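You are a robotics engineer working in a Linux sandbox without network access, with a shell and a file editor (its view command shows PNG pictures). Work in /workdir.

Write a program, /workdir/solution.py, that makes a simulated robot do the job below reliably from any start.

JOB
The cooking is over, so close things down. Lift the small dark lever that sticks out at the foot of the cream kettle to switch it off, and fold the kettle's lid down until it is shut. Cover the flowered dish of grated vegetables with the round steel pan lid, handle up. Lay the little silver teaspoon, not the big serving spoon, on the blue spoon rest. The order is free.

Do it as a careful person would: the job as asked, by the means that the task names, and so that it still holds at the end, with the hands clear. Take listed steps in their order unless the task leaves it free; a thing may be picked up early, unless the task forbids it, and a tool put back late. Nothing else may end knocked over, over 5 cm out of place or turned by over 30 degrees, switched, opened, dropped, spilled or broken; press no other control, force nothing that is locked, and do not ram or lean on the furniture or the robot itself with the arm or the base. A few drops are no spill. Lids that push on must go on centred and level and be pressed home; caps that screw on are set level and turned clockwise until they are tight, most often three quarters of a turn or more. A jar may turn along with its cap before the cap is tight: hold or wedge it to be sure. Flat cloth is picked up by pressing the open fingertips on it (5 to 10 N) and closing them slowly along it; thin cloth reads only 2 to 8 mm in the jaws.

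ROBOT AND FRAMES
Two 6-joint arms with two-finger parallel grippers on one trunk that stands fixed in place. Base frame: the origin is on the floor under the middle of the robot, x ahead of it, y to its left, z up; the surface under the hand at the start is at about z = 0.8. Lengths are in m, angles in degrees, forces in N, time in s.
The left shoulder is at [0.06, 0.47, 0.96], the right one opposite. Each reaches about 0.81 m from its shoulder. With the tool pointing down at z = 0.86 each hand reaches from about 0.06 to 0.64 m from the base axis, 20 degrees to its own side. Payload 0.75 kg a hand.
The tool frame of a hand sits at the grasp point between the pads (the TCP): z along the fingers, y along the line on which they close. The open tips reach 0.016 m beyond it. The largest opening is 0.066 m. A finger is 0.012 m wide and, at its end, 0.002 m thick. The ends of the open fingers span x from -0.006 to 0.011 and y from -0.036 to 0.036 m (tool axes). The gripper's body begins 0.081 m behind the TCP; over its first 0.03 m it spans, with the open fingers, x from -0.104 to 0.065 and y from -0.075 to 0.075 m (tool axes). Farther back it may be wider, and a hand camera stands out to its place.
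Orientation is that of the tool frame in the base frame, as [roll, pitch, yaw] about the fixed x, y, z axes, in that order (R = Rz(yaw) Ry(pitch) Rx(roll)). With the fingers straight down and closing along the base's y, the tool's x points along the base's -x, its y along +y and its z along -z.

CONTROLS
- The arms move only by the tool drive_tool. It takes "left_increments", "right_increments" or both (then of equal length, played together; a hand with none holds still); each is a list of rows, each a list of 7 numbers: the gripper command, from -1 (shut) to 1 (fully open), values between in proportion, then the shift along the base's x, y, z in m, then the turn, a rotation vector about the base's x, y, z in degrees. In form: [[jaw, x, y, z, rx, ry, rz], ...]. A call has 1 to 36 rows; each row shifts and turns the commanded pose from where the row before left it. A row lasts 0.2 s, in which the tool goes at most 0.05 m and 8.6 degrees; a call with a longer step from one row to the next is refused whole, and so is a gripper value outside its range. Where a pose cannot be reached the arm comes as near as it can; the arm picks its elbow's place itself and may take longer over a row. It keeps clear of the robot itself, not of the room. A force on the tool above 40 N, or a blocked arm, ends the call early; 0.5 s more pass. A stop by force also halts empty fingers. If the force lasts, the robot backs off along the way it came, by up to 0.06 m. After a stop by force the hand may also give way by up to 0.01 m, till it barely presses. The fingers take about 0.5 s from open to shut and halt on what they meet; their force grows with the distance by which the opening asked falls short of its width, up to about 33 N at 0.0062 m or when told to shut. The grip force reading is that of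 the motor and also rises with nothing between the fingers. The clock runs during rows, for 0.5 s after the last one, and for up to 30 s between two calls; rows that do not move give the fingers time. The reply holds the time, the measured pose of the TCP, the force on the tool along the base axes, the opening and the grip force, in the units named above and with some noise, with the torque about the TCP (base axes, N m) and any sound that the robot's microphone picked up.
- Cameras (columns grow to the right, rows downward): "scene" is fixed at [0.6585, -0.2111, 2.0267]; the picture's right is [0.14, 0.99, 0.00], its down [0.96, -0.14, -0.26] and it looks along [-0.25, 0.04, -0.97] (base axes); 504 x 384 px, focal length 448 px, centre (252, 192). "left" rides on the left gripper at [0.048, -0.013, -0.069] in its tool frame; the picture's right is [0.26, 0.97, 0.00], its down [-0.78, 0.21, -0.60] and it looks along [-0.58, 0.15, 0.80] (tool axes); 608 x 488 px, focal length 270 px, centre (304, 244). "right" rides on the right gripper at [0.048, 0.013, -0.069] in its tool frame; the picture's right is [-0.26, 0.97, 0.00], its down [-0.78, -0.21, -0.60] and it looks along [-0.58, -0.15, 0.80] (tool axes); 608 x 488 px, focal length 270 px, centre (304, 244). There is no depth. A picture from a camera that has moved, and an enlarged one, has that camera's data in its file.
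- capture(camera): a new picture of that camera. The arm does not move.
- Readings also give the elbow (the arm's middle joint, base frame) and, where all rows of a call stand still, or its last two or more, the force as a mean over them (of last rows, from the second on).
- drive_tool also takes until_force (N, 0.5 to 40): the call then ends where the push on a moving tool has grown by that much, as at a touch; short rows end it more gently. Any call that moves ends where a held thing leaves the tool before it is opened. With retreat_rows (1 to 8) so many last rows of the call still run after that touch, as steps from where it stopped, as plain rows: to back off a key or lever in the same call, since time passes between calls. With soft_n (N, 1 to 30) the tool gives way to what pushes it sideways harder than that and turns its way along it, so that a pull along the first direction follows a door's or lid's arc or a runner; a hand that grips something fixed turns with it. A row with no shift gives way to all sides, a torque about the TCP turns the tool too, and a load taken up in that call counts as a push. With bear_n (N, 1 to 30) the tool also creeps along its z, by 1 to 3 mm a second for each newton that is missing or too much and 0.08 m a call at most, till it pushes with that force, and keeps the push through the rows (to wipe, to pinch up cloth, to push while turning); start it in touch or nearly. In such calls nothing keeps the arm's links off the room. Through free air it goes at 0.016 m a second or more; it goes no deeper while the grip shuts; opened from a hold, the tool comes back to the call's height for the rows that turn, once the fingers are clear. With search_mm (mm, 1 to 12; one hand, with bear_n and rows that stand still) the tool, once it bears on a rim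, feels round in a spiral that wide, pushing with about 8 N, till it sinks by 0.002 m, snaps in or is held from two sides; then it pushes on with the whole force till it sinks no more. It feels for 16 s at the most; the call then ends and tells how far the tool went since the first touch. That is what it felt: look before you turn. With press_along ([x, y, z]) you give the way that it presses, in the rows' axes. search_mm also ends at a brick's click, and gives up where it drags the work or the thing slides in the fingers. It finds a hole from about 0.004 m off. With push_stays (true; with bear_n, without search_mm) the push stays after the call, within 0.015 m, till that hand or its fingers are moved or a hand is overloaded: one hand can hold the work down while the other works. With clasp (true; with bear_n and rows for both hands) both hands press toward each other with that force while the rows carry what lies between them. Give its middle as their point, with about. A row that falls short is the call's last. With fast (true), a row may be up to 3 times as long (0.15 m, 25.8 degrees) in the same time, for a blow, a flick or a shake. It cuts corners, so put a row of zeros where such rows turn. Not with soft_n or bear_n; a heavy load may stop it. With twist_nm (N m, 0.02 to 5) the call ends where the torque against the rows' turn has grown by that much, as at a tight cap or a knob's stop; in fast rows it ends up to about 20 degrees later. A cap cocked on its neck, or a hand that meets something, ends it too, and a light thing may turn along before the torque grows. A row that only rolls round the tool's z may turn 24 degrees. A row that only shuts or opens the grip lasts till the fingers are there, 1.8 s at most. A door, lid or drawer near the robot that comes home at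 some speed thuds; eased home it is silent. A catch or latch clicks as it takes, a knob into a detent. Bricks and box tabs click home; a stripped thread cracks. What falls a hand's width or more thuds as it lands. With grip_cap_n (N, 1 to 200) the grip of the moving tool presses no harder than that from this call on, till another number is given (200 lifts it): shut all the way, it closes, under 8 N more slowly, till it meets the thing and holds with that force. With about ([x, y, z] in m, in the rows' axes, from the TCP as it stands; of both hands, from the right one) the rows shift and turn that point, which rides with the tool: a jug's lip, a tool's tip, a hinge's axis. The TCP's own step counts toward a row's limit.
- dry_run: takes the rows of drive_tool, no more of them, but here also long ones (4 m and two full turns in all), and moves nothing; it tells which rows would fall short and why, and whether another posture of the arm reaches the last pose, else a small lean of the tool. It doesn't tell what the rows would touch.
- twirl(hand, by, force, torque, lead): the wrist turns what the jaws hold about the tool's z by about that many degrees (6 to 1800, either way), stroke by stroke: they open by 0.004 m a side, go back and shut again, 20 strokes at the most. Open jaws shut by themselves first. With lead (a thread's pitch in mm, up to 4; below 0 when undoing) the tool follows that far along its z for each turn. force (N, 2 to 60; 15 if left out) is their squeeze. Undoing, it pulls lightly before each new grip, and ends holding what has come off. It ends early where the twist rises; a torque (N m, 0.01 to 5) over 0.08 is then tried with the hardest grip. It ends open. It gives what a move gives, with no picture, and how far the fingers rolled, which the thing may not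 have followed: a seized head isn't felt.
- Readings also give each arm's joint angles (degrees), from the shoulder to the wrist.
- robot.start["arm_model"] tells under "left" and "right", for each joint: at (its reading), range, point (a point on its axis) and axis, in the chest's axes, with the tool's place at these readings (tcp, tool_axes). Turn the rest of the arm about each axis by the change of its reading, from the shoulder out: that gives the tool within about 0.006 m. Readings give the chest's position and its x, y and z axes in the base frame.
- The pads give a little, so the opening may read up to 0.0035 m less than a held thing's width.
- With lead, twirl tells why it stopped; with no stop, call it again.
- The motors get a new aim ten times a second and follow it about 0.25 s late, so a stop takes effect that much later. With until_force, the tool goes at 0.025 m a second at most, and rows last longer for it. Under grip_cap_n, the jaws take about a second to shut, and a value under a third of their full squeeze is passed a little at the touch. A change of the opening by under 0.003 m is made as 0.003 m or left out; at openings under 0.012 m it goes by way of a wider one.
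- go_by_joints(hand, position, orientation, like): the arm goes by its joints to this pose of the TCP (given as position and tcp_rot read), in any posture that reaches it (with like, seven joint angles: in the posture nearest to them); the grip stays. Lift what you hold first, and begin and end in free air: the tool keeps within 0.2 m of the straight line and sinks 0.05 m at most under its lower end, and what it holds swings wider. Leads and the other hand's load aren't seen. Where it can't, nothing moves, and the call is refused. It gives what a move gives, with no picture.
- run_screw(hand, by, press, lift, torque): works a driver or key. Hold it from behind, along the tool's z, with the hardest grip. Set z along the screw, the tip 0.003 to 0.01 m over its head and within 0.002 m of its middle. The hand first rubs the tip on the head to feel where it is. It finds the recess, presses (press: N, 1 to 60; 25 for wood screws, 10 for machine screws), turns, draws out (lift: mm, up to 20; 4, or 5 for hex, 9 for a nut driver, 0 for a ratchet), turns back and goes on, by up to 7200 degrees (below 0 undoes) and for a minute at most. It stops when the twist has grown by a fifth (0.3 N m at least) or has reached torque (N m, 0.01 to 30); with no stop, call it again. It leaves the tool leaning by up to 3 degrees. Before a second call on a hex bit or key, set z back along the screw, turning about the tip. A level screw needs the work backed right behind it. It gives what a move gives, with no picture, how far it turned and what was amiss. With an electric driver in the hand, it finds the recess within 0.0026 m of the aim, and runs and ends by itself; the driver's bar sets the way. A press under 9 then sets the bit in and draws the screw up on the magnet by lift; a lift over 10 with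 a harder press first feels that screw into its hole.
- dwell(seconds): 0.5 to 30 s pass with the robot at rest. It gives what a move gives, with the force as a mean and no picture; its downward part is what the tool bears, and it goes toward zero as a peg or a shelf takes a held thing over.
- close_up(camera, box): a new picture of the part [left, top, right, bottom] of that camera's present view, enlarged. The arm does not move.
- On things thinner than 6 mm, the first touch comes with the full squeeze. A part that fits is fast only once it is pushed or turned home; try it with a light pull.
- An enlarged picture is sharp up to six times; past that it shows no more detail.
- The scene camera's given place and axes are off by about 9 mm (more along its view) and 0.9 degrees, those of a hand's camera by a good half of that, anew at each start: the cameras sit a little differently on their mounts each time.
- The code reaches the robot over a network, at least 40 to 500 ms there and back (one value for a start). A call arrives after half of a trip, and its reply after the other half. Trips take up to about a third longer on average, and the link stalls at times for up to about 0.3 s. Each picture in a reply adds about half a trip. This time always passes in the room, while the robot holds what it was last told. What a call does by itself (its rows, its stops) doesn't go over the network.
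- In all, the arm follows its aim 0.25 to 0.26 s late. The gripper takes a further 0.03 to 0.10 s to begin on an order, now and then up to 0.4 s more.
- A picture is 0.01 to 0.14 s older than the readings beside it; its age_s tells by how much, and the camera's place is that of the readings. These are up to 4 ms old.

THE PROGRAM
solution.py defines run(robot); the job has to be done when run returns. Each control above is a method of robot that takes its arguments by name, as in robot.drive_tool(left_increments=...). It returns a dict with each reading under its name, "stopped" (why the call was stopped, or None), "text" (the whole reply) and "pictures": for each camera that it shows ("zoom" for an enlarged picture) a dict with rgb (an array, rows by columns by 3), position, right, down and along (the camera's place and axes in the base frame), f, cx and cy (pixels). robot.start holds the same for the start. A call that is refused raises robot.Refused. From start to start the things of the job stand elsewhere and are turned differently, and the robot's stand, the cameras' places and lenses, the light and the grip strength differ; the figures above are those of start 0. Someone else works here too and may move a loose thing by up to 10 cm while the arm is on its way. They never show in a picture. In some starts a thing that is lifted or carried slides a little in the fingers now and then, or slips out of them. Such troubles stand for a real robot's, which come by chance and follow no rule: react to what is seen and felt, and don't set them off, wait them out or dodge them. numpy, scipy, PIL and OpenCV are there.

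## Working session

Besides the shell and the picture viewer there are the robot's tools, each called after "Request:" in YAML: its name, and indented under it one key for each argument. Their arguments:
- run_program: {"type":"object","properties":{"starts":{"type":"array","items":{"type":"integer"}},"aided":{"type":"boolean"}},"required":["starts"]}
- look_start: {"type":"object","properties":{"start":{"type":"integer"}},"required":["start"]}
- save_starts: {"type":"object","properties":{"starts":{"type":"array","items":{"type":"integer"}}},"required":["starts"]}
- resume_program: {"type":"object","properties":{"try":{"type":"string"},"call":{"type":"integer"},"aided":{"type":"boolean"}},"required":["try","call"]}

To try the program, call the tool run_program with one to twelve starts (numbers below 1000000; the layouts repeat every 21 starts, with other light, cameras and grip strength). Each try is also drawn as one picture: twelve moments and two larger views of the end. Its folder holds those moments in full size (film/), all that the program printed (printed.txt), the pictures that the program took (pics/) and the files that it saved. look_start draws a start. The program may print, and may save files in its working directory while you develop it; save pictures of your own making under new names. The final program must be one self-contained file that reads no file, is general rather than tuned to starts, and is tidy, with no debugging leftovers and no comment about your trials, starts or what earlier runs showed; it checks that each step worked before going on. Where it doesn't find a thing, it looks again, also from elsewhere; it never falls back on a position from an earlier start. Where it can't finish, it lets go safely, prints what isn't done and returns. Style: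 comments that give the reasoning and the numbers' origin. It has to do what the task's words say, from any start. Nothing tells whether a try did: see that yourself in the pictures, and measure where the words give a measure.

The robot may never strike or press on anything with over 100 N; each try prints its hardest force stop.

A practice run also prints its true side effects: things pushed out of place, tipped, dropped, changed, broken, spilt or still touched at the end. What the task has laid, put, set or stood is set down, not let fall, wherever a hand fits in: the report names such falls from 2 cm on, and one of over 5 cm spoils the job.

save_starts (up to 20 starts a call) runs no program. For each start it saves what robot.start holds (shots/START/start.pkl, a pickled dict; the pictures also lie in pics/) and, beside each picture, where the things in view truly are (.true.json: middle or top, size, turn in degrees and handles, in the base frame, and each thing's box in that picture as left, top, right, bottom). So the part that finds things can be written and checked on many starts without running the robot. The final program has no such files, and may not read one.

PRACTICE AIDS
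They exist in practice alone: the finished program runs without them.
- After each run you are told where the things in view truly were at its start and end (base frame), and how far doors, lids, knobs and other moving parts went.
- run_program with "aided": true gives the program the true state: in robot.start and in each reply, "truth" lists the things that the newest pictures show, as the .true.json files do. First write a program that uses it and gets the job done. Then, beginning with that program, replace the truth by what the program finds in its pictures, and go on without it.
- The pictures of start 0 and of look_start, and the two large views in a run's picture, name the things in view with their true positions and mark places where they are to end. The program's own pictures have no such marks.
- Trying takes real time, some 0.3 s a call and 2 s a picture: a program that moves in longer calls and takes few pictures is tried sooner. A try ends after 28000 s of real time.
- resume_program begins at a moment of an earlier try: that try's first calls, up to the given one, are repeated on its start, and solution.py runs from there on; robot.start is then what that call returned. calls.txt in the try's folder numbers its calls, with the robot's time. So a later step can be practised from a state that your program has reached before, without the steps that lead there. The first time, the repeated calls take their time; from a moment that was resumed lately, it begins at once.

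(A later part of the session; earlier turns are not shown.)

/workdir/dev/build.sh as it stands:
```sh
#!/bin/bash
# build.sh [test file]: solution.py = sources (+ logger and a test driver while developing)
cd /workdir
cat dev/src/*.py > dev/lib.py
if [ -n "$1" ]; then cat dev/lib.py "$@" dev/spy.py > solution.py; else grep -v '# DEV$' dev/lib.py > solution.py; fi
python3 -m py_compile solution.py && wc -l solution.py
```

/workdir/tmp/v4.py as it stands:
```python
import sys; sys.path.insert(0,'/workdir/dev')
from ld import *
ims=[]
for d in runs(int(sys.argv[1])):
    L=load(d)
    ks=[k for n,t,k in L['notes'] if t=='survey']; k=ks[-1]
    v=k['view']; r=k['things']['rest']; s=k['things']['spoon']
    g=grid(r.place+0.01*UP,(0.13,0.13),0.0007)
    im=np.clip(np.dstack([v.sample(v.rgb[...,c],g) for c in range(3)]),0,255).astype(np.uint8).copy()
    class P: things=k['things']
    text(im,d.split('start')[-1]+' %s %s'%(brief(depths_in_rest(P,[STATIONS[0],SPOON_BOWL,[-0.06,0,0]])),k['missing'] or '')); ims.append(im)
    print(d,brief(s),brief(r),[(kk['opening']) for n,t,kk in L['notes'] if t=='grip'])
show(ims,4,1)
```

Request:
run_program:
  starts: [26,67,21,201,202,203,206,208,211,213,216,219]

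```text
start 26: the program ran to its end; ended at 118 s after 85 calls; force stops 0; side effects: none; picture: runs/036_start26/film.png
truly, at the start (base frame, m): kettle switch middle [0.344, 0.025, 0.829], turned to 14.0 degrees (shut 0.0, open 14.0); kettle lid middle [0.441, 0.027, 1.072], turned to 81.7 degrees (shut 0.0, open 82.0); steel pan lid middle [0.66, -0.132, 0.817], turned -90.0 degrees; flowered bowl middle [0.46, -0.15, 0.825], turned -90.0 degrees; teaspoon middle [0.247, -0.137, 0.807], turned -82.0 degrees; spoon rest middle [0.33, -0.399, 0.814], turned 122.0 degrees; place mat middle [0.362, 0.605, 0.803], turned -90.0 degrees; kettle middle [0.44, 0.049, 0.914], turned -90.0 degrees
truly, at the end (base frame, m): kettle switch middle [0.344, 0.025, 0.829], turned to 14.0 degrees (shut 0.0, open 14.0); kettle lid middle [0.441, 0.027, 1.072], turned to 81.7 degrees (shut 0.0, open 82.0); steel pan lid middle [0.66, -0.132, 0.817], turned -90.0 degrees; flowered bowl middle [0.46, -0.15, 0.825], turned -90.0 degrees; teaspoon middle [0.325, -0.385, 0.818], turned 123.0 degrees; spoon rest middle [0.331, -0.398, 0.814], turned 124.0 degrees; place mat middle [0.362, 0.605, 0.803], turned -90.0 degrees
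truly, parts that move: kettle switch turns from 0 (shut) to 14 (open) degrees: 14 at the start, 14 to 14 on the way, 14 at the end; kettle lid turns from 0 (shut) to 82 (open) degrees: 81.7 at the start, 81.7 to 81.7 on the way, 81.7 at the end; small plate knob turns from 0 (shut) to -250 (open) degrees: -0 at the start, -0 to -0 on the way, -0 at the end
the teaspoon on the rest: dropped on purpose 0.063 short
calls 85 pics 44 cpu 38

start 67: the program ran to its end; ended at 95 s after 48 calls; force stops 0; side effects: none; picture: runs/036_start67/film.png
truly, at the start (base frame, m): kettle switch middle [0.344, 0.025, 0.829], turned to 14.0 degrees (shut 0.0, open 14.0); kettle lid middle [0.441, 0.027, 1.072], turned to 81.7 degrees (shut 0.0, open 82.0); steel pan lid middle [0.66, -0.132, 0.817], turned -90.0 degrees; flowered bowl middle [0.46, -0.15, 0.825], turned -90.0 degrees; teaspoon middle [0.25, -0.14, 0.807], turned -102.0 degrees; spoon rest middle [0.388, -0.375, 0.814], turned 78.0 degrees; place mat middle [0.362, 0.605, 0.803], turned -90.0 degrees; kettle middle [0.44, 0.048, 0.914], turned -90.0 degrees
truly, at the end (base frame, m): kettle switch middle [0.344, 0.025, 0.829], turned to 14.0 degrees (shut 0.0, open 14.0); kettle lid middle [0.441, 0.027, 1.072], turned to 81.7 degrees (shut 0.0, open 82.0); steel pan lid middle [0.66, -0.132, 0.817], turned -90.0 degrees; flowered bowl middle [0.46, -0.15, 0.825], turned -90.0 degrees; teaspoon middle [0.379, -0.336, 0.819], turned -101.0 degrees; spoon rest middle [0.384, -0.374, 0.814], turned 78.0 degrees; place mat middle [0.362, 0.605, 0.803], turned -90.0 degrees
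truly, parts that move: kettle switch turns from 0 (shut) to 14 (open) degrees: 14 at the start, 14 to 14 on the way, 14 at the end; kettle lid turns from 0 (shut) to 82 (open) degrees: 81.7 at the start, 81.7 to 81.7 on the way, 81.7 at the end; small plate knob turns from 0 (shut) to -250 (open) degrees: -0 at the start, -0 to -0 on the way, -0 at the end
the teaspoon on the rest: dropped on purpose 0.026 short
calls 48 pics 23 cpu 21

start 21: the program ran to its end; ended at 120 s after 74 calls; force stops 0; side effects: none; picture: runs/036_start21/film.png
truly, at the start (base frame, m): kettle switch middle [0.344, -0.025, 0.829], turned to 14.0 degrees (shut 0.0, open 14.0); kettle lid middle [0.441, -0.023, 1.072], turned to 81.7 degrees (shut 0.0, open 82.0); steel pan lid middle [0.66, -0.182, 0.817], turned -90.0 degrees; flowered bowl middle [0.46, -0.2, 0.825], turned -90.0 degrees; teaspoon middle [0.281, -0.203, 0.807], turned -123.0 degrees; spoon rest middle [0.349, -0.418, 0.814], turned -77.0 degrees; kettle middle [0.44, -0.001, 0.914], turned -90.0 degrees; place mat middle [0.362, 0.555, 0.803], turned -90.0 degrees
truly, at the end (base frame, m): kettle lid middle [0.441, -0.023, 1.072], turned to 81.7 degrees (shut 0.0, open 82.0); steel pan lid middle [0.66, -0.182, 0.817], turned -90.0 degrees; flowered bowl middle [0.46, -0.2, 0.825], turned -90.0 degrees; teaspoon middle [0.343, -0.427, 0.817], turned -78.0 degrees; spoon rest middle [0.348, -0.418, 0.814], turned -77.0 degrees; place mat middle [0.362, 0.555, 0.803], turned -90.0 degrees
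truly, parts that move: kettle switch turns from 0 (shut) to 14 (open) degrees: 14 at the start, 14 to 14 on the way, 14 at the end; kettle lid turns from 0 (shut) to 82 (open) degrees: 81.7 at the start, 81.7 to 81.7 on the way, 81.7 at the end; small plate knob turns from 0 (shut) to -250 (open) degrees: -0 at the start, -0 to -0 on the way, -0 at the end
the teaspoon on the rest: dropped on purpose 0.057 short
calls 74 pics 36 cpu 36

start 201: the program ran to its end; ended at 87 s after 52 calls; force stops 0; side effects: none; picture: runs/036_start201/film.png
truly, at the start (base frame, m): kettle switch middle [0.344, 0.025, 0.829], turned to 14.0 degrees (shut 0.0, open 14.0); kettle lid middle [0.441, 0.027, 1.072], turned to 81.7 degrees (shut 0.0, open 82.0); steel pan lid middle [0.66, -0.132, 0.817], turned -90.0 degrees; flowered bowl middle [0.46, -0.15, 0.825], turned -90.0 degrees; teaspoon middle [0.319, -0.138, 0.807], turned -78.0 degrees; spoon rest middle [0.393, -0.424, 0.814], turned -77.0 degrees; kettle middle [0.44, 0.049, 0.914], turned -90.0 degrees; place mat middle [0.362, 0.605, 0.803], turned -90.0 degrees
truly, at the end (base frame, m): kettle switch middle [0.344, 0.025, 0.829], turned to 14.0 degrees (shut 0.0, open 14.0); kettle lid middle [0.441, 0.027, 1.072], turned to 81.7 degrees (shut 0.0, open 82.0); steel pan lid middle [0.66, -0.132, 0.817], turned -90.0 degrees; flowered bowl middle [0.46, -0.15, 0.825], turned -90.0 degrees; teaspoon middle [0.378, -0.391, 0.817], turned -78.0 degrees; spoon rest middle [0.393, -0.424, 0.814], turned -77.0 degrees; place mat middle [0.362, 0.605, 0.803], turned -90.0 degrees
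truly, parts that move: kettle switch turns from 0 (shut) to 14 (open) degrees: 14 at the start, 14 to 14 on the way, 14 at the end; kettle lid turns from 0 (shut) to 82 (open) degrees: 81.7 at the start, 81.7 to 81.7 on the way, 81.7 at the end; small plate knob turns from 0 (shut) to -250 (open) degrees: -0 at the start, -0 to -0 on the way, -0 at the end
the teaspoon on the rest: dropped on purpose 0.035 short
calls 52 pics 28 cpu 23

start 202: the program ran to its end; ended at 116 s after 82 calls; force stops 0; side effects: none; picture: runs/036_start202/film.png
truly, at the start (base frame, m): kettle switch middle [0.344, 0.025, 0.829], turned to 14.0 degrees (shut 0.0, open 14.0); kettle lid middle [0.441, 0.027, 1.072], turned to 81.7 degrees (shut 0.0, open 82.0); steel pan lid middle [0.66, -0.132, 0.817], turned -90.0 degrees; flowered bowl middle [0.46, -0.15, 0.825], turned -90.0 degrees; teaspoon middle [0.274, -0.156, 0.807], turned -90.0 degrees; spoon rest middle [0.323, -0.422, 0.814], turned -125.0 degrees; place mat middle [0.362, 0.605, 0.803], turned -90.0 degrees; kettle middle [0.44, 0.048, 0.914], turned -90.0 degrees
truly, at the end (base frame, m): kettle switch middle [0.344, 0.025, 0.829], turned to 14.0 degrees (shut 0.0, open 14.0); kettle lid middle [0.441, 0.027, 1.072], turned to 81.7 degrees (shut 0.0, open 82.0); steel pan lid middle [0.66, -0.132, 0.817], turned -90.0 degrees; flowered bowl middle [0.46, -0.15, 0.825], turned -90.0 degrees; teaspoon middle [0.312, -0.427, 0.817], turned -126.0 degrees; spoon rest middle [0.323, -0.422, 0.814], turned -125.0 degrees; place mat middle [0.362, 0.605, 0.803], turned -90.0 degrees
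truly, parts that move: kettle switch turns from 0 (shut) to 14 (open) degrees: 14 at the start, 14 to 14 on the way, 14 at the end; kettle lid turns from 0 (shut) to 82 (open) degrees: 81.7 at the start, 81.7 to 81.7 on the way, 81.7 at the end; small plate knob turns from 0 (shut) to -250 (open) degrees: -0 at the start, -0 to -0 on the way, -0 at the end
the teaspoon on the rest: dropped on purpose 0.050 short
calls 82 pics 44 cpu 37

start 203: the program ran to its end; ended at 123 s after 71 calls; force stops 0; side effects: none; picture: runs/036_start203/film.png
truly, at the start (base frame, m): kettle switch middle [0.344, 0.025, 0.829], turned to 14.0 degrees (shut 0.0, open 14.0); kettle lid middle [0.441, 0.027, 1.072], turned to 81.7 degrees (shut 0.0, open 82.0); steel pan lid middle [0.66, -0.132, 0.817], turned -90.0 degrees; flowered bowl middle [0.46, -0.15, 0.825], turned -90.0 degrees; teaspoon middle [0.309, -0.144, 0.807], turned -87.0 degrees; spoon rest middle [0.333, -0.383, 0.814], turned -112.0 degrees; place mat middle [0.362, 0.605, 0.803], turned -90.0 degrees; kettle middle [0.44, 0.049, 0.914], turned -90.0 degrees
truly, at the end (base frame, m): kettle switch middle [0.344, 0.025, 0.829], turned to 14.0 degrees (shut 0.0, open 14.0); kettle lid middle [0.441, 0.027, 1.072], turned to 81.7 degrees (shut 0.0, open 82.0); steel pan lid middle [0.66, -0.132, 0.817], turned -90.0 degrees; flowered bowl middle [0.46, -0.15, 0.825], turned -90.0 degrees; teaspoon middle [0.318, -0.389, 0.817], turned -131.0 degrees; spoon rest middle [0.332, -0.382, 0.814], turned -112.0 degrees; place mat middle [0.362, 0.605, 0.803], turned -90.0 degrees
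truly, parts that move: kettle switch turns from 0 (shut) to 14 (open) degrees: 14 at the start, 14 to 14 on the way, 14 at the end; kettle lid turns from 0 (shut) to 82 (open) degrees: 81.7 at the start, 81.7 to 81.7 on the way, 81.7 at the end; small plate knob turns from 0 (shut) to -250 (open) degrees: -0 at the start, -0 to -0 on the way, -0 at the end
the teaspoon on the rest: dropped on purpose 0.055 short
calls 71 pics 35 cpu 39

start 206: the program ran to its end; ended at 113 s after 82 calls; force stops 0; side effects: none; picture: runs/036_start206/film.png
truly, at the start (base frame, m): kettle switch middle [0.344, -0.025, 0.829], turned to 14.0 degrees (shut 0.0, open 14.0); kettle lid middle [0.441, -0.023, 1.072], turned to 81.7 degrees (shut 0.0, open 82.0); steel pan lid middle [0.66, -0.182, 0.817], turned -90.0 degrees; flowered bowl middle [0.46, -0.2, 0.825], turned -90.0 degrees; teaspoon middle [0.288, -0.199, 0.807], turned -57.0 degrees; spoon rest middle [0.329, -0.42, 0.814], turned -165.0 degrees; place mat middle [0.362, 0.555, 0.803], turned -90.0 degrees; kettle middle [0.44, -0.001, 0.914], turned -90.0 degrees
truly, at the end (base frame, m): kettle switch middle [0.344, -0.025, 0.829], turned to 14.0 degrees (shut 0.0, open 14.0); kettle lid middle [0.441, -0.023, 1.072], turned to 81.7 degrees (shut 0.0, open 82.0); steel pan lid middle [0.66, -0.182, 0.817], turned -90.0 degrees; flowered bowl middle [0.46, -0.2, 0.825], turned -90.0 degrees; teaspoon middle [0.318, -0.418, 0.817], turned -164.0 degrees; spoon rest middle [0.329, -0.42, 0.814], turned -165.0 degrees; place mat middle [0.362, 0.555, 0.803], turned -90.0 degrees
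truly, parts that move: kettle switch turns from 0 (shut) to 14 (open) degrees: 14 at the start, 14 to 14 on the way, 14 at the end; kettle lid turns from 0 (shut) to 82 (open) degrees: 81.7 at the start, 81.7 to 81.7 on the way, 81.7 at the end; small plate knob turns from 0 (shut) to -250 (open) degrees: -0 at the start, -0 to -0 on the way, -0 at the end
the teaspoon on the rest: dropped on purpose 0.046 short
calls 82 pics 44 cpu 34

start 208: the program ran to its end; ended at 155 s after 114 calls; force stops 0; side effects: none; picture: runs/036_start208/film.png
truly, at the start (base frame, m): kettle switch middle [0.344, 0.025, 0.829], turned to 14.0 degrees (shut 0.0, open 14.0); kettle lid middle [0.441, 0.027, 1.072], turned to 81.7 degrees (shut 0.0, open 82.0); steel pan lid middle [0.66, -0.132, 0.817], turned -90.0 degrees; flowered bowl middle [0.458, -0.166, 0.825], turned 178.0 degrees; teaspoon middle [0.295, -0.074, 0.807], turned 100.0 degrees; spoon rest middle [0.366, -0.416, 0.814], turned 174.0 degrees; kettle middle [0.44, 0.048, 0.914], turned -90.0 degrees; place mat middle [0.362, 0.605, 0.803], turned -90.0 degrees
truly, at the end (base frame, m): kettle switch middle [0.344, 0.025, 0.829], turned to 14.0 degrees (shut 0.0, open 14.0); kettle lid middle [0.441, 0.027, 1.072], turned to 81.7 degrees (shut 0.0, open 82.0); steel pan lid middle [0.66, -0.132, 0.817], turned -90.0 degrees; flowered bowl middle [0.458, -0.166, 0.825], turned 178.0 degrees; teaspoon middle [0.33, -0.462, 0.817], turned -175.0 degrees; spoon rest middle [0.34, -0.467, 0.814], turned -175.0 degrees; place mat middle [0.362, 0.605, 0.803], turned -90.0 degrees
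truly, parts that move: kettle switch turns from 0 (shut) to 14 (open) degrees: 14 at the start, 14 to 14 on the way, 14 at the end; kettle lid turns from 0 (shut) to 82 (open) degrees: 81.7 at the start, 81.7 to 81.7 on the way, 81.7 at the end; small plate knob turns from 0 (shut) to -250 (open) degrees: -0 at the start, -0 to -0 on the way, -0 at the end
the teaspoon on the rest: dropped on purpose 0.061 short
the teaspoon on the rest: the rest is no longer where it was
calls 114 pics 60 cpu 46

start 211: the program ran to its end; ended at 120 s after 69 calls; force stops 0; side effects: none; picture: runs/036_start211/film.png
truly, at the start (base frame, m): kettle switch middle [0.344, 0.075, 0.829], turned to 14.0 degrees (shut 0.0, open 14.0); kettle lid middle [0.441, 0.077, 1.072], turned to 81.7 degrees (shut 0.0, open 82.0); steel pan lid middle [0.66, -0.082, 0.817], turned -90.0 degrees; flowered bowl middle [0.426, -0.12, 0.825], turned 92.0 degrees; teaspoon middle [0.294, -0.045, 0.807], turned -83.0 degrees; spoon rest middle [0.369, -0.384, 0.814], turned 138.0 degrees; place mat middle [0.362, 0.655, 0.803], turned -90.0 degrees; kettle middle [0.44, 0.098, 0.914], turned -90.0 degrees
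truly, at the end (base frame, m): kettle switch middle [0.344, 0.075, 0.829], turned to 14.0 degrees (shut 0.0, open 14.0); kettle lid middle [0.441, 0.077, 1.072], turned to 81.7 degrees (shut 0.0, open 82.0); steel pan lid middle [0.66, -0.082, 0.817], turned -90.0 degrees; flowered bowl middle [0.426, -0.12, 0.825], turned 92.0 degrees; teaspoon middle [0.381, -0.371, 0.815], turned 124.0 degrees; spoon rest middle [0.369, -0.384, 0.814], turned 138.0 degrees; place mat middle [0.362, 0.655, 0.803], turned -90.0 degrees
truly, parts that move: kettle switch turns from 0 (shut) to 14 (open) degrees: 14 at the start, 14 to 14 on the way, 14 at the end; kettle lid turns from 0 (shut) to 82 (open) degrees: 81.7 at the start, 81.7 to 81.7 on the way, 81.7 at the end; small plate knob turns from 0 (shut) to -250 (open) degrees: -0 at the start, -0 to -0 on the way, -0 at the end
the teaspoon on the rest: dropped on purpose 0.037 short
calls 69 pics 29 cpu 32

start 213: the program ran to its end; ended at 124 s after 73 calls; force stops 0; side effects: none; picture: runs/036_start213/film.png
truly, at the start (base frame, m): kettle switch middle [0.394, -0.025, 0.829], turned to 14.0 degrees (shut 0.0, open 14.0); kettle lid middle [0.491, -0.023, 1.072], turned to 81.7 degrees (shut 0.0, open 82.0); steel pan lid middle [0.71, -0.182, 0.817], turned -90.0 degrees; flowered bowl middle [0.51, -0.2, 0.825], turned -90.0 degrees; teaspoon middle [0.314, -0.176, 0.807], turned -99.0 degrees; spoon rest middle [0.422, -0.421, 0.814], turned 79.0 degrees; place mat middle [0.412, 0.555, 0.803], turned -90.0 degrees; kettle middle [0.49, -0.001, 0.914], turned -90.0 degrees
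truly, at the end (base frame, m): kettle switch middle [0.394, -0.025, 0.829], turned to 14.0 degrees (shut 0.0, open 14.0); kettle lid middle [0.491, -0.023, 1.072], turned to 81.7 degrees (shut 0.0, open 82.0); steel pan lid middle [0.71, -0.182, 0.817], turned -90.0 degrees; flowered bowl middle [0.51, -0.2, 0.825], turned -90.0 degrees; teaspoon middle [0.419, -0.41, 0.819], turned 81.0 degrees; spoon rest middle [0.415, -0.421, 0.814], turned 76.0 degrees; place mat middle [0.412, 0.555, 0.803], turned -90.0 degrees
truly, parts that move: kettle switch turns from 0 (shut) to 14 (open) degrees: 14 at the start, 14 to 14 on the way, 14 at the end; kettle lid turns from 0 (shut) to 82 (open) degrees: 81.7 at the start, 81.7 to 81.7 on the way, 81.7 at the end; small plate knob turns from 0 (shut) to -250 (open) degrees: -0 at the start, -0 to -0 on the way, -0 at the end
the teaspoon on the rest: dropped on purpose 0.052 short
calls 73 pics 35 cpu 36

start 216: the program ran to its end; ended at 87 s after 44 calls; force stops 0; side effects: none; picture: runs/036_start216/film.png
truly, at the start (base frame, m): kettle switch middle [0.344, 0.025, 0.829], turned to 14.0 degrees (shut 0.0, open 14.0); kettle lid middle [0.441, 0.027, 1.072], turned to 81.7 degrees (shut 0.0, open 82.0); steel pan lid middle [0.66, -0.132, 0.817], turned -90.0 degrees; flowered bowl middle [0.46, -0.15, 0.825], turned -90.0 degrees; teaspoon middle [0.275, -0.126, 0.807], turned 63.0 degrees; spoon rest middle [0.329, -0.426, 0.814], turned 70.0 degrees; place mat middle [0.362, 0.605, 0.803], turned -90.0 degrees; kettle middle [0.44, 0.049, 0.914], turned -90.0 degrees
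truly, at the end (base frame, m): kettle switch middle [0.344, 0.025, 0.829], turned to 14.0 degrees (shut 0.0, open 14.0); kettle lid middle [0.441, 0.027, 1.072], turned to 81.7 degrees (shut 0.0, open 82.0); steel pan lid middle [0.66, -0.132, 0.817], turned -90.0 degrees; flowered bowl middle [0.46, -0.15, 0.825], turned -90.0 degrees; teaspoon middle [0.321, -0.389, 0.817], turned 72.0 degrees; spoon rest middle [0.325, -0.425, 0.814], turned 70.0 degrees; place mat middle [0.362, 0.605, 0.803], turned -90.0 degrees
truly, parts that move: kettle switch turns from 0 (shut) to 14 (open) degrees: 14 at the start, 14 to 14 on the way, 14 at the end; kettle lid turns from 0 (shut) to 82 (open) degrees: 81.7 at the start, 81.7 to 81.7 on the way, 81.7 at the end; small plate knob turns from 0 (shut) to -250 (open) degrees: -0 at the start, -0 to -0 on the way, -0 at the end
the teaspoon on the rest: dropped on purpose 0.033 short
calls 44 pics 22 cpu 21

start 219: the program ran to its end; ended at 167 s after 88 calls; force stops 0; side effects: none; picture: runs/036_start219/film.png
truly, at the start (base frame, m): kettle switch middle [0.344, 0.075, 0.829], turned to 14.0 degrees (shut 0.0, open 14.0); kettle lid middle [0.441, 0.077, 1.072], turned to 81.7 degrees (shut 0.0, open 82.0); steel pan lid middle [0.66, -0.082, 0.817], turned -90.0 degrees; flowered bowl middle [0.46, -0.1, 0.825], turned -90.0 degrees; teaspoon middle [0.246, -0.001, 0.807], turned 95.0 degrees; spoon rest middle [0.351, -0.258, 0.814], turned 177.0 degrees; kettle middle [0.44, 0.098, 0.914], turned -90.0 degrees; place mat middle [0.362, 0.655, 0.803], turned -90.0 degrees
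truly, at the end (base frame, m): kettle switch middle [0.344, 0.075, 0.829], turned to 14.0 degrees (shut 0.0, open 14.0); kettle lid middle [0.441, 0.077, 1.072], turned to 81.7 degrees (shut 0.0, open 82.0); steel pan lid middle [0.66, -0.082, 0.817], turned -90.0 degrees; flowered bowl middle [0.46, -0.1, 0.825], turned -90.0 degrees; teaspoon middle [0.341, -0.255, 0.818], turned 179.0 degrees; spoon rest middle [0.351, -0.258, 0.814], turned 178.0 degrees; place mat middle [0.362, 0.655, 0.803], turned -90.0 degrees
truly, parts that move: kettle switch turns from 0 (shut) to 14 (open) degrees: 14 at the start, 14 to 14 on the way, 14 at the end; kettle lid turns from 0 (shut) to 82 (open) degrees: 81.7 at the start, 81.7 to 81.7 on the way, 81.7 at the end; small plate knob turns from 0 (shut) to -250 (open) degrees: -0 at the start, -0 to -0 on the way, -0 at the end
the teaspoon on the rest: dropped on purpose 0.044 short
calls 88 pics 44 cpu 36
```

```bash
cd /workdir; python3 tmp/v4.py 36
```

```text
/workdir/runs/036_start21 (0.364 -0.430 0.800 y279 s0.67) (0.374 -0.418 0.800 y283 s0.89) [0.0047, 0.0068]
/workdir/runs/036_start26 (0.313 -0.409 0.800 y121 s0.81) (0.320 -0.419 0.800 y124 s0.79) [0.0049, 0.0025]
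/workdir/runs/036_start67 (0.368 -0.340 0.800 y258 s0.80) (0.374 -0.373 0.800 y79 s0.76) [0.0044]
/workdir/runs/036_start201 (0.394 -0.387 0.800 y282 s0.85) (0.410 -0.417 0.800 y283 s0.91) [0.0046]
/workdir/runs/036_start202 (0.310 -0.431 0.800 y231 s0.88) (0.322 -0.425 0.800 y234 s0.72) [0.0047, 0.007]
/workdir/runs/036_start203 (0.319 -0.369 0.800 y228 s0.90) (0.336 -0.359 0.800 y248 s0.90) [0.0048, 0.0021]
/workdir/runs/036_start206 (0.320 -0.422 0.800 y193 s0.89) (0.332 -0.424 0.800 y194 s0.75) [0.0048, 0.0056]
/workdir/runs/036_start208 (0.308 -0.457 0.800 y183 s0.90) (0.320 -0.459 0.800 y184 s0.89) [0.0048, 0.007, 0.0048]
/workdir/runs/036_start211 (0.411 -0.386 0.800 y124 s0.90) (0.401 -0.397 0.800 y138 s0.92) [0.0048, 0.0015]
/workdir/runs/036_start213 (0.422 -0.411 0.800 y83 s0.83) (0.420 -0.420 0.800 y77 s0.85) [0.0046, 0.005]
/workdir/runs/036_start216 (0.316 -0.397 0.800 y76 s0.74) (0.323 -0.433 0.800 y71 s0.75) [0.0044]
/workdir/runs/036_start219 (0.331 -0.241 0.800 y177 s0.88) (0.342 -0.243 0.800 y177 s0.87) [0.005, 0.0067]
```

View /workdir/tmp/m.png

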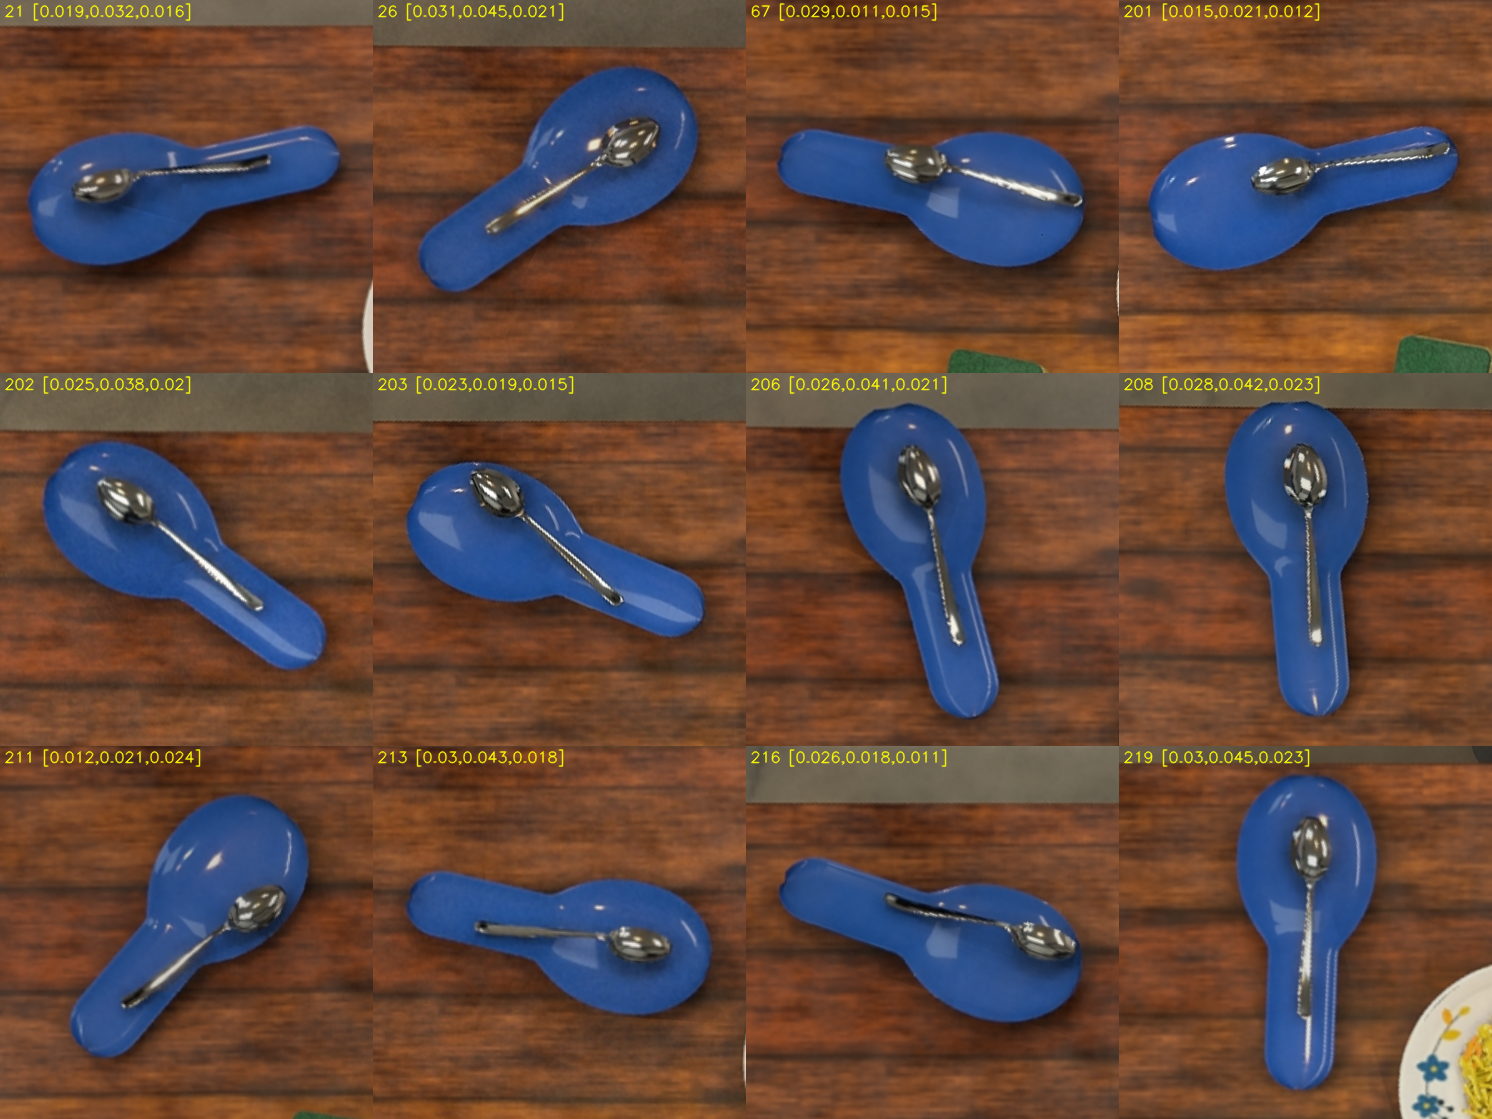

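```bash
cd /workdir; dev/build.sh; python3 tmp/unused.py; awk 'length>110' solution.py; grep -n "DEV\|mark(\|open(\|pickle" solution.py; cp solution.py tmp/final_c.py; md5sum solution.py
```

```text
2030 solution.py
unused ['__init__', '__init__', '__init__', '__init__', '__init__', '__init__', '__init__']
kettle_match unused local {'_stride'}
unused attrs []
[]
0b84d22ff34504856c50679945b8dff1  solution.py
```

Request:
run_program:
  starts: [1021,1022,1023,1024,1025,1026,1027,1028,1029,1030,1031]

```text
start 1021: the program ran to its end; ended at 210 s after 115 calls; force stops 0; side effects: none; picture: runs/037_start1021/film.png
truly, at the start (base frame, m): kettle switch middle [0.344, 0.025, 0.829], turned to 14.0 degrees (shut 0.0, open 14.0); kettle lid middle [0.441, 0.027, 1.072], turned to 81.7 degrees (shut 0.0, open 82.0); steel pan lid middle [0.66, -0.132, 0.817], turned -90.0 degrees; flowered bowl middle [0.46, -0.15, 0.825], turned -90.0 degrees; teaspoon middle [0.274, -0.156, 0.807], turned -90.0 degrees; spoon rest middle [0.323, -0.422, 0.814], turned -125.0 degrees; place mat middle [0.362, 0.605, 0.803], turned -90.0 degrees; kettle middle [0.44, 0.048, 0.914], turned -90.0 degrees
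truly, at the end (base frame, m): kettle switch middle [0.346, 0.028, 0.838], turned to 0.0 degrees (shut 0.0, open 14.0); kettle lid middle [0.444, 0.078, 1.015], turned to -0.0 degrees (shut 0.0, open 82.0); steel pan lid middle [0.46, -0.149, 0.862], turned -67.0 degrees; flowered bowl middle [0.46, -0.15, 0.825], turned -90.0 degrees; teaspoon middle [0.313, -0.424, 0.817], turned -125.0 degrees; spoon rest middle [0.323, -0.422, 0.814], turned -125.0 degrees; place mat middle [0.362, 0.605, 0.803], turned -90.0 degrees
truly, parts that move: kettle switch turns from 0 (shut) to 14 (open) degrees: 14 at the start, 0 to 14 on the way, 0 at the end; kettle lid turns from 0 (shut) to 82 (open) degrees: 81.7 at the start, -0 to 81.8 on the way, -0 at the end; small plate knob turns from 0 (shut) to -250 (open) degrees: -0 at the start, -0 to -0 on the way, -0 at the end; large plate knob turns from 0 (shut) to -250 (open) degrees: -0 at the start, -0 to -0 on the way, -0 at the end

start 1022: the program ran to its end; ended at 240 s after 130 calls; force stops 0; side effects: none; picture: runs/037_start1022/film.png
truly, at the start (base frame, m): kettle switch middle [0.344, 0.025, 0.829], turned to 14.0 degrees (shut 0.0, open 14.0); kettle lid middle [0.441, 0.027, 1.072], turned to 81.7 degrees (shut 0.0, open 82.0); steel pan lid middle [0.66, -0.132, 0.817], turned -90.0 degrees; flowered bowl middle [0.46, -0.15, 0.825], turned -90.0 degrees; teaspoon middle [0.309, -0.144, 0.807], turned -87.0 degrees; spoon rest middle [0.333, -0.383, 0.814], turned -112.0 degrees; kettle middle [0.44, 0.049, 0.914], turned -90.0 degrees; place mat middle [0.362, 0.605, 0.803], turned -90.0 degrees
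truly, at the end (base frame, m): kettle switch middle [0.348, 0.026, 0.838], turned to 0.0 degrees (shut 0.0, open 14.0); kettle lid middle [0.445, 0.078, 1.015], turned to -0.0 degrees (shut 0.0, open 82.0); steel pan lid middle [0.46, -0.15, 0.862], turned -86.0 degrees; flowered bowl middle [0.46, -0.15, 0.825], turned -90.0 degrees; teaspoon middle [0.326, -0.393, 0.818], turned -110.0 degrees; spoon rest middle [0.333, -0.383, 0.814], turned -112.0 degrees; place mat middle [0.362, 0.605, 0.803], turned -90.0 degrees
truly, parts that move: kettle switch turns from 0 (shut) to 14 (open) degrees: 14 at the start, -0 to 14 on the way, 0 at the end; kettle lid turns from 0 (shut) to 82 (open) degrees: 81.7 at the start, -0 to 81.8 on the way, -0 at the end; small plate knob turns from 0 (shut) to -250 (open) degrees: -0 at the start, -0 to -0 on the way, -0 at the end; large plate knob turns from 0 (shut) to -250 (open) degrees: -0 at the start, -0 to -0 on the way, -0 at the end
the teaspoon on the rest: the spoon is no longer where it was

start 1023: the program ran to its end; ended at 203 s after 122 calls; force stops 0; side effects: none; picture: runs/037_start1023/film.png
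truly, at the start (base frame, m): kettle switch middle [0.344, 0.025, 0.829], turned to 14.0 degrees (shut 0.0, open 14.0); kettle lid middle [0.441, 0.027, 1.072], turned to 81.7 degrees (shut 0.0, open 82.0); steel pan lid middle [0.66, -0.132, 0.817], turned -90.0 degrees; flowered bowl middle [0.46, -0.15, 0.825], turned -90.0 degrees; teaspoon middle [0.317, -0.135, 0.807], turned 117.0 degrees; spoon rest middle [0.339, -0.396, 0.814], turned 59.0 degrees; kettle middle [0.44, 0.048, 0.914], turned -90.0 degrees; place mat middle [0.362, 0.605, 0.803], turned -90.0 degrees
truly, at the end (base frame, m): kettle switch middle [0.347, 0.027, 0.838], turned to 0.0 degrees (shut 0.0, open 14.0); kettle lid middle [0.444, 0.078, 1.015], turned to -0.0 degrees (shut 0.0, open 82.0); steel pan lid middle [0.46, -0.15, 0.862], turned -86.0 degrees; flowered bowl middle [0.46, -0.15, 0.825], turned -90.0 degrees; teaspoon middle [0.349, -0.391, 0.817], turned 58.0 degrees; spoon rest middle [0.339, -0.396, 0.814], turned 59.0 degrees; place mat middle [0.362, 0.605, 0.803], turned -90.0 degrees
truly, parts that move: kettle switch turns from 0 (shut) to 14 (open) degrees: 14 at the start, -0 to 14 on the way, 0 at the end; kettle lid turns from 0 (shut) to 82 (open) degrees: 81.7 at the start, -0 to 81.9 on the way, -0 at the end; small plate knob turns from 0 (shut) to -250 (open) degrees: -0 at the start, -0 to -0 on the way, -0 at the end

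start 1024: the program ran to its end; ended at 196 s after 105 calls; force stops 0; side effects: none; picture: runs/037_start1024/film.png
truly, at the start (base frame, m): kettle switch middle [0.344, 0.025, 0.829], turned to 14.0 degrees (shut 0.0, open 14.0); kettle lid middle [0.441, 0.027, 1.072], turned to 81.7 degrees (shut 0.0, open 82.0); steel pan lid middle [0.66, -0.132, 0.817], turned -90.0 degrees; flowered bowl middle [0.46, -0.15, 0.825], turned -90.0 degrees; teaspoon middle [0.306, -0.17, 0.807], turned 80.0 degrees; spoon rest middle [0.354, -0.361, 0.814], turned -1.0 degrees; place mat middle [0.362, 0.605, 0.803], turned -90.0 degrees; kettle middle [0.44, 0.048, 0.914], turned -90.0 degrees
truly, at the end (base frame, m): kettle switch middle [0.346, 0.027, 0.838], turned to 0.0 degrees (shut 0.0, open 14.0); kettle lid middle [0.443, 0.078, 1.015], turned to -0.0 degrees (shut 0.0, open 82.0); steel pan lid middle [0.46, -0.15, 0.862], turned -83.0 degrees; flowered bowl middle [0.46, -0.15, 0.825], turned -90.0 degrees; teaspoon middle [0.363, -0.368, 0.817], turned -1.0 degrees; spoon rest middle [0.354, -0.361, 0.814], turned -1.0 degrees; place mat middle [0.362, 0.605, 0.803], turned -90.0 degrees
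truly, parts that move: kettle switch turns from 0 (shut) to 14 (open) degrees: 14 at the start, 0 to 14 on the way, 0 at the end; kettle lid turns from 0 (shut) to 82 (open) degrees: 81.7 at the start, -0 to 81.8 on the way, -0 at the end; small plate knob turns from 0 (shut) to -250 (open) degrees: -0 at the start, -0 to -0 on the way, -0 at the end

start 1025: the program ran to its end; ended at 206 s after 119 calls; force stops 0; side effects: none; picture: runs/037_start1025/film.png
truly, at the start (base frame, m): kettle switch middle [0.344, -0.025, 0.829], turned to 14.0 degrees (shut 0.0, open 14.0); kettle lid middle [0.441, -0.023, 1.072], turned to 81.7 degrees (shut 0.0, open 82.0); steel pan lid middle [0.66, -0.182, 0.817], turned -90.0 degrees; flowered bowl middle [0.46, -0.2, 0.825], turned -90.0 degrees; teaspoon middle [0.288, -0.199, 0.807], turned -57.0 degrees; spoon rest middle [0.329, -0.42, 0.814], turned -165.0 degrees; place mat middle [0.362, 0.555, 0.803], turned -90.0 degrees
truly, at the end (base frame, m): kettle switch middle [0.35, -0.025, 0.838], turned to 0.0 degrees (shut 0.0, open 14.0); kettle lid middle [0.447, 0.028, 1.015], turned to -0.0 degrees (shut 0.0, open 82.0); steel pan lid middle [0.46, -0.2, 0.862], turned -86.0 degrees; flowered bowl middle [0.46, -0.201, 0.825], turned -91.0 degrees; teaspoon middle [0.314, -0.419, 0.818], turned -165.0 degrees; spoon rest middle [0.329, -0.42, 0.814], turned -165.0 degrees; place mat middle [0.362, 0.555, 0.803], turned -90.0 degrees
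truly, parts that move: kettle switch turns from 0 (shut) to 14 (open) degrees: 14 at the start, -0 to 14 on the way, 0 at the end; kettle lid turns from 0 (shut) to 82 (open) degrees: 81.7 at the start, -0 to 81.9 on the way, -0 at the end; small plate knob turns from 0 (shut) to -250 (open) degrees: -0 at the start, -0 to -0 on the way, -0 at the end; large plate knob turns from 0 (shut) to -250 (open) degrees: -0 at the start, -0 to -0 on the way, -0 at the end

start 1026: the program ran to its end; ended at 227 s after 114 calls; force stops 0; side effects: none; picture: runs/037_start1026/film.png
truly, at the start (base frame, m): kettle switch middle [0.344, -0.025, 0.829], turned to 14.0 degrees (shut 0.0, open 14.0); kettle lid middle [0.441, -0.023, 1.072], turned to 81.7 degrees (shut 0.0, open 82.0); steel pan lid middle [0.66, -0.182, 0.817], turned -90.0 degrees; flowered bowl middle [0.46, -0.2, 0.825], turned -90.0 degrees; teaspoon middle [0.297, -0.15, 0.807], turned 54.0 degrees; spoon rest middle [0.282, -0.382, 0.814], turned 101.0 degrees; place mat middle [0.362, 0.555, 0.803], turned -90.0 degrees; kettle middle [0.44, -0.001, 0.914], turned -90.0 degrees
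truly, at the end (base frame, m): kettle switch middle [0.346, -0.023, 0.838], turned to 0.0 degrees (shut 0.0, open 14.0); kettle lid middle [0.443, 0.028, 1.015], turned to -0.0 degrees (shut 0.0, open 82.0); steel pan lid middle [0.46, -0.199, 0.862], turned -86.0 degrees; flowered bowl middle [0.46, -0.2, 0.825], turned -90.0 degrees; teaspoon middle [0.285, -0.371, 0.818], turned 100.0 degrees; spoon rest middle [0.282, -0.382, 0.814], turned 101.0 degrees; place mat middle [0.362, 0.555, 0.803], turned -90.0 degrees
truly, parts that move: kettle switch turns from 0 (shut) to 14 (open) degrees: 14 at the start, -0 to 14 on the way, 0 at the end; kettle lid turns from 0 (shut) to 82 (open) degrees: 81.7 at the start, -0 to 81.9 on the way, -0 at the end; small plate knob turns from 0 (shut) to -250 (open) degrees: -0 at the start, -0 to -0 on the way, -0 at the end

start 1027: the program ran to its end; ended at 239 s after 147 calls; force stops 0; side effects: none; picture: runs/037_start1027/film.png
truly, at the start (base frame, m): kettle switch middle [0.344, 0.025, 0.829], turned to 14.0 degrees (shut 0.0, open 14.0); kettle lid middle [0.441, 0.027, 1.072], turned to 81.7 degrees (shut 0.0, open 82.0); steel pan lid middle [0.66, -0.132, 0.817], turned -90.0 degrees; flowered bowl middle [0.458, -0.166, 0.825], turned 178.0 degrees; teaspoon middle [0.295, -0.074, 0.807], turned 100.0 degrees; spoon rest middle [0.366, -0.416, 0.814], turned 174.0 degrees; place mat middle [0.362, 0.605, 0.803], turned -90.0 degrees; kettle middle [0.44, 0.048, 0.914], turned -90.0 degrees
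truly, at the end (base frame, m): kettle switch middle [0.348, 0.026, 0.838], turned to 0.0 degrees (shut 0.0, open 14.0); kettle lid middle [0.445, 0.078, 1.015], turned to -0.0 degrees (shut 0.0, open 82.0); steel pan lid middle [0.458, -0.165, 0.862], turned -66.0 degrees; flowered bowl middle [0.458, -0.166, 0.825], turned 178.0 degrees; teaspoon middle [0.356, -0.41, 0.818], turned 173.0 degrees; spoon rest middle [0.366, -0.416, 0.814], turned 174.0 degrees; place mat middle [0.362, 0.605, 0.803], turned -90.0 degrees
truly, parts that move: kettle switch turns from 0 (shut) to 14 (open) degrees: 14 at the start, -0 to 14 on the way, 0 at the end; kettle lid turns from 0 (shut) to 82 (open) degrees: 81.7 at the start, -0 to 81.9 on the way, -0 at the end; small plate knob turns from 0 (shut) to -250 (open) degrees: -0 at the start, -0 to -0 on the way, -0 at the end; large plate knob turns from 0 (shut) to -250 (open) degrees: -0 at the start, -0 to -0 on the way, -0 at the end
the dish covered: stopped in row 5 (right hand): the held thing left the tool

start 1028: the program ran to its end; ended at 206 s after 134 calls; force stops 0; side effects: none; picture: runs/037_start1028/film.png
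truly, at the start (base frame, m): kettle switch middle [0.344, 0.025, 0.829], turned to 14.0 degrees (shut 0.0, open 14.0); kettle lid middle [0.441, 0.027, 1.072], turned to 81.7 degrees (shut 0.0, open 82.0); steel pan lid middle [0.66, -0.132, 0.817], turned -90.0 degrees; flowered bowl middle [0.46, -0.15, 0.825], turned -90.0 degrees; teaspoon middle [0.265, -0.093, 0.807], turned -117.0 degrees; spoon rest middle [0.315, -0.442, 0.814], turned 33.0 degrees; place mat middle [0.362, 0.605, 0.803], turned -90.0 degrees; kettle middle [0.44, 0.048, 0.914], turned -90.0 degrees
truly, at the end (base frame, m): kettle switch middle [0.347, 0.028, 0.838], turned to 0.0 degrees (shut 0.0, open 14.0); kettle lid middle [0.445, 0.078, 1.015], turned to -0.0 degrees (shut 0.0, open 82.0); steel pan lid middle [0.46, -0.15, 0.862], turned -67.0 degrees; flowered bowl middle [0.46, -0.15, 0.825], turned -90.0 degrees; teaspoon middle [0.326, -0.443, 0.817], turned 33.0 degrees; spoon rest middle [0.315, -0.442, 0.814], turned 33.0 degrees; place mat middle [0.362, 0.605, 0.803], turned -90.0 degrees
truly, parts that move: kettle switch turns from 0 (shut) to 14 (open) degrees: 14 at the start, -0 to 14 on the way, 0 at the end; kettle lid turns from 0 (shut) to 82 (open) degrees: 81.7 at the start, -0 to 81.8 on the way, -0 at the end; small plate knob turns from 0 (shut) to -250 (open) degrees: -0 at the start, -0 to -0 on the way, -0 at the end

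start 1029: the program ran to its end; ended at 235 s after 104 calls; force stops 0; side effects: none; picture: runs/037_start1029/film.png
truly, at the start (base frame, m): kettle switch middle [0.344, -0.025, 0.829], turned to 14.0 degrees (shut 0.0, open 14.0); kettle lid middle [0.441, -0.023, 1.072], turned to 81.7 degrees (shut 0.0, open 82.0); steel pan lid middle [0.66, -0.182, 0.817], turned -90.0 degrees; flowered bowl middle [0.46, -0.2, 0.825], turned -90.0 degrees; teaspoon middle [0.281, -0.203, 0.807], turned -123.0 degrees; spoon rest middle [0.349, -0.418, 0.814], turned -77.0 degrees; place mat middle [0.362, 0.555, 0.803], turned -90.0 degrees; kettle middle [0.44, -0.001, 0.914], turned -90.0 degrees
truly, at the end (base frame, m): kettle switch middle [0.348, -0.024, 0.838], turned to 0.0 degrees (shut 0.0, open 14.0); kettle lid middle [0.445, 0.029, 1.015], turned to -0.0 degrees (shut 0.0, open 82.0); steel pan lid middle [0.46, -0.2, 0.862], turned -111.0 degrees; flowered bowl middle [0.46, -0.2, 0.825], turned -90.0 degrees; teaspoon middle [0.344, -0.428, 0.817], turned -77.0 degrees; spoon rest middle [0.349, -0.418, 0.814], turned -77.0 degrees; place mat middle [0.362, 0.555, 0.803], turned -90.0 degrees
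truly, parts that move: kettle switch turns from 0 (shut) to 14 (open) degrees: 14 at the start, -0 to 14 on the way, 0 at the end; kettle lid turns from 0 (shut) to 82 (open) degrees: 81.7 at the start, -0 to 81.8 on the way, -0 at the end; small plate knob turns from 0 (shut) to -250 (open) degrees: -0 at the start, -0 to -0 on the way, -0 at the end; large plate knob turns from 0 (shut) to -250 (open) degrees: -0 at the start, -0 to -0 on the way, -0 at the end

start 1030: the program ran to its end; ended at 239 s after 122 calls; force stops 0; side effects: none; picture: runs/037_start1030/film.png
truly, at the start (base frame, m): kettle switch middle [0.344, 0.075, 0.829], turned to 14.0 degrees (shut 0.0, open 14.0); kettle lid middle [0.441, 0.077, 1.072], turned to 81.7 degrees (shut 0.0, open 82.0); steel pan lid middle [0.66, -0.082, 0.817], turned -90.0 degrees; flowered bowl middle [0.426, -0.12, 0.825], turned 92.0 degrees; teaspoon middle [0.294, -0.045, 0.807], turned -83.0 degrees; spoon rest middle [0.369, -0.384, 0.814], turned 138.0 degrees; place mat middle [0.362, 0.655, 0.803], turned -90.0 degrees
truly, at the end (base frame, m): kettle switch middle [0.346, 0.077, 0.838], turned to 0.0 degrees (shut 0.0, open 14.0); kettle lid middle [0.443, 0.128, 1.015], turned to -0.0 degrees (shut 0.0, open 82.0); steel pan lid middle [0.427, -0.119, 0.862], turned -67.0 degrees; flowered bowl middle [0.426, -0.12, 0.825], turned 92.0 degrees; teaspoon middle [0.365, -0.374, 0.818], turned 138.0 degrees; spoon rest middle [0.369, -0.384, 0.814], turned 138.0 degrees; place mat middle [0.362, 0.655, 0.803], turned -90.0 degrees
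truly, parts that move: kettle switch turns from 0 (shut) to 14 (open) degrees: 14 at the start, 0 to 14 on the way, 0 at the end; kettle lid turns from 0 (shut) to 82 (open) degrees: 81.7 at the start, -0 to 81.9 on the way, -0 at the end; small plate knob turns from 0 (shut) to -250 (open) degrees: -0 at the start, -0 to -0 on the way, -0 at the end; utensil drawer slides from 0 (shut) to 330 (open) mm: 0 at the start, 0 to 0 on the way, 0 at the end; large plate knob turns from 0 (shut) to -250 (open) degrees: -0 at the start, -0 to -0 on the way, -0 at the end

start 1031: the program ran to its end; ended at 213 s after 107 calls; force stops 0; side effects: none; picture: runs/037_start1031/film.png
truly, at the start (base frame, m): kettle switch middle [0.344, 0.075, 0.829], turned to 14.0 degrees (shut 0.0, open 14.0); kettle lid middle [0.441, 0.077, 1.072], turned to 81.7 degrees (shut 0.0, open 82.0); steel pan lid middle [0.66, -0.082, 0.817], turned -90.0 degrees; flowered bowl middle [0.46, -0.1, 0.825], turned -90.0 degrees; teaspoon middle [0.299, -0.051, 0.807], turned 111.0 degrees; spoon rest middle [0.39, -0.357, 0.814], turned -77.0 degrees; place mat middle [0.362, 0.655, 0.803], turned -90.0 degrees
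truly, at the end (base frame, m): kettle switch middle [0.347, 0.077, 0.838], turned to 0.0 degrees (shut 0.0, open 14.0); kettle lid middle [0.445, 0.129, 1.015], turned to -0.0 degrees (shut 0.0, open 82.0); steel pan lid middle [0.46, -0.101, 0.862], turned -69.0 degrees; flowered bowl middle [0.46, -0.1, 0.825], turned -90.0 degrees; teaspoon middle [0.385, -0.37, 0.817], turned -77.0 degrees; spoon rest middle [0.39, -0.357, 0.814], turned -77.0 degrees; place mat middle [0.362, 0.655, 0.803], turned -90.0 degrees
truly, parts that move: kettle switch turns from 0 (shut) to 14 (open) degrees: 14 at the start, -0 to 14 on the way, 0 at the end; kettle lid turns from 0 (shut) to 82 (open) degrees: 81.7 at the start, -0 to 81.9 on the way, -0 at the end; small plate knob turns from 0 (shut) to -250 (open) degrees: -0 at the start, -0 to -0 on the way, -0 at the end; utensil drawer slides from 0 (shut) to 330 (open) mm: 0 at the start, 0 to 0 on the way, 0 at the end; large plate knob turns from 0 (shut) to -250 (open) degrees: -0 at the start, -0 to -0 on the way, -0 at the end
```

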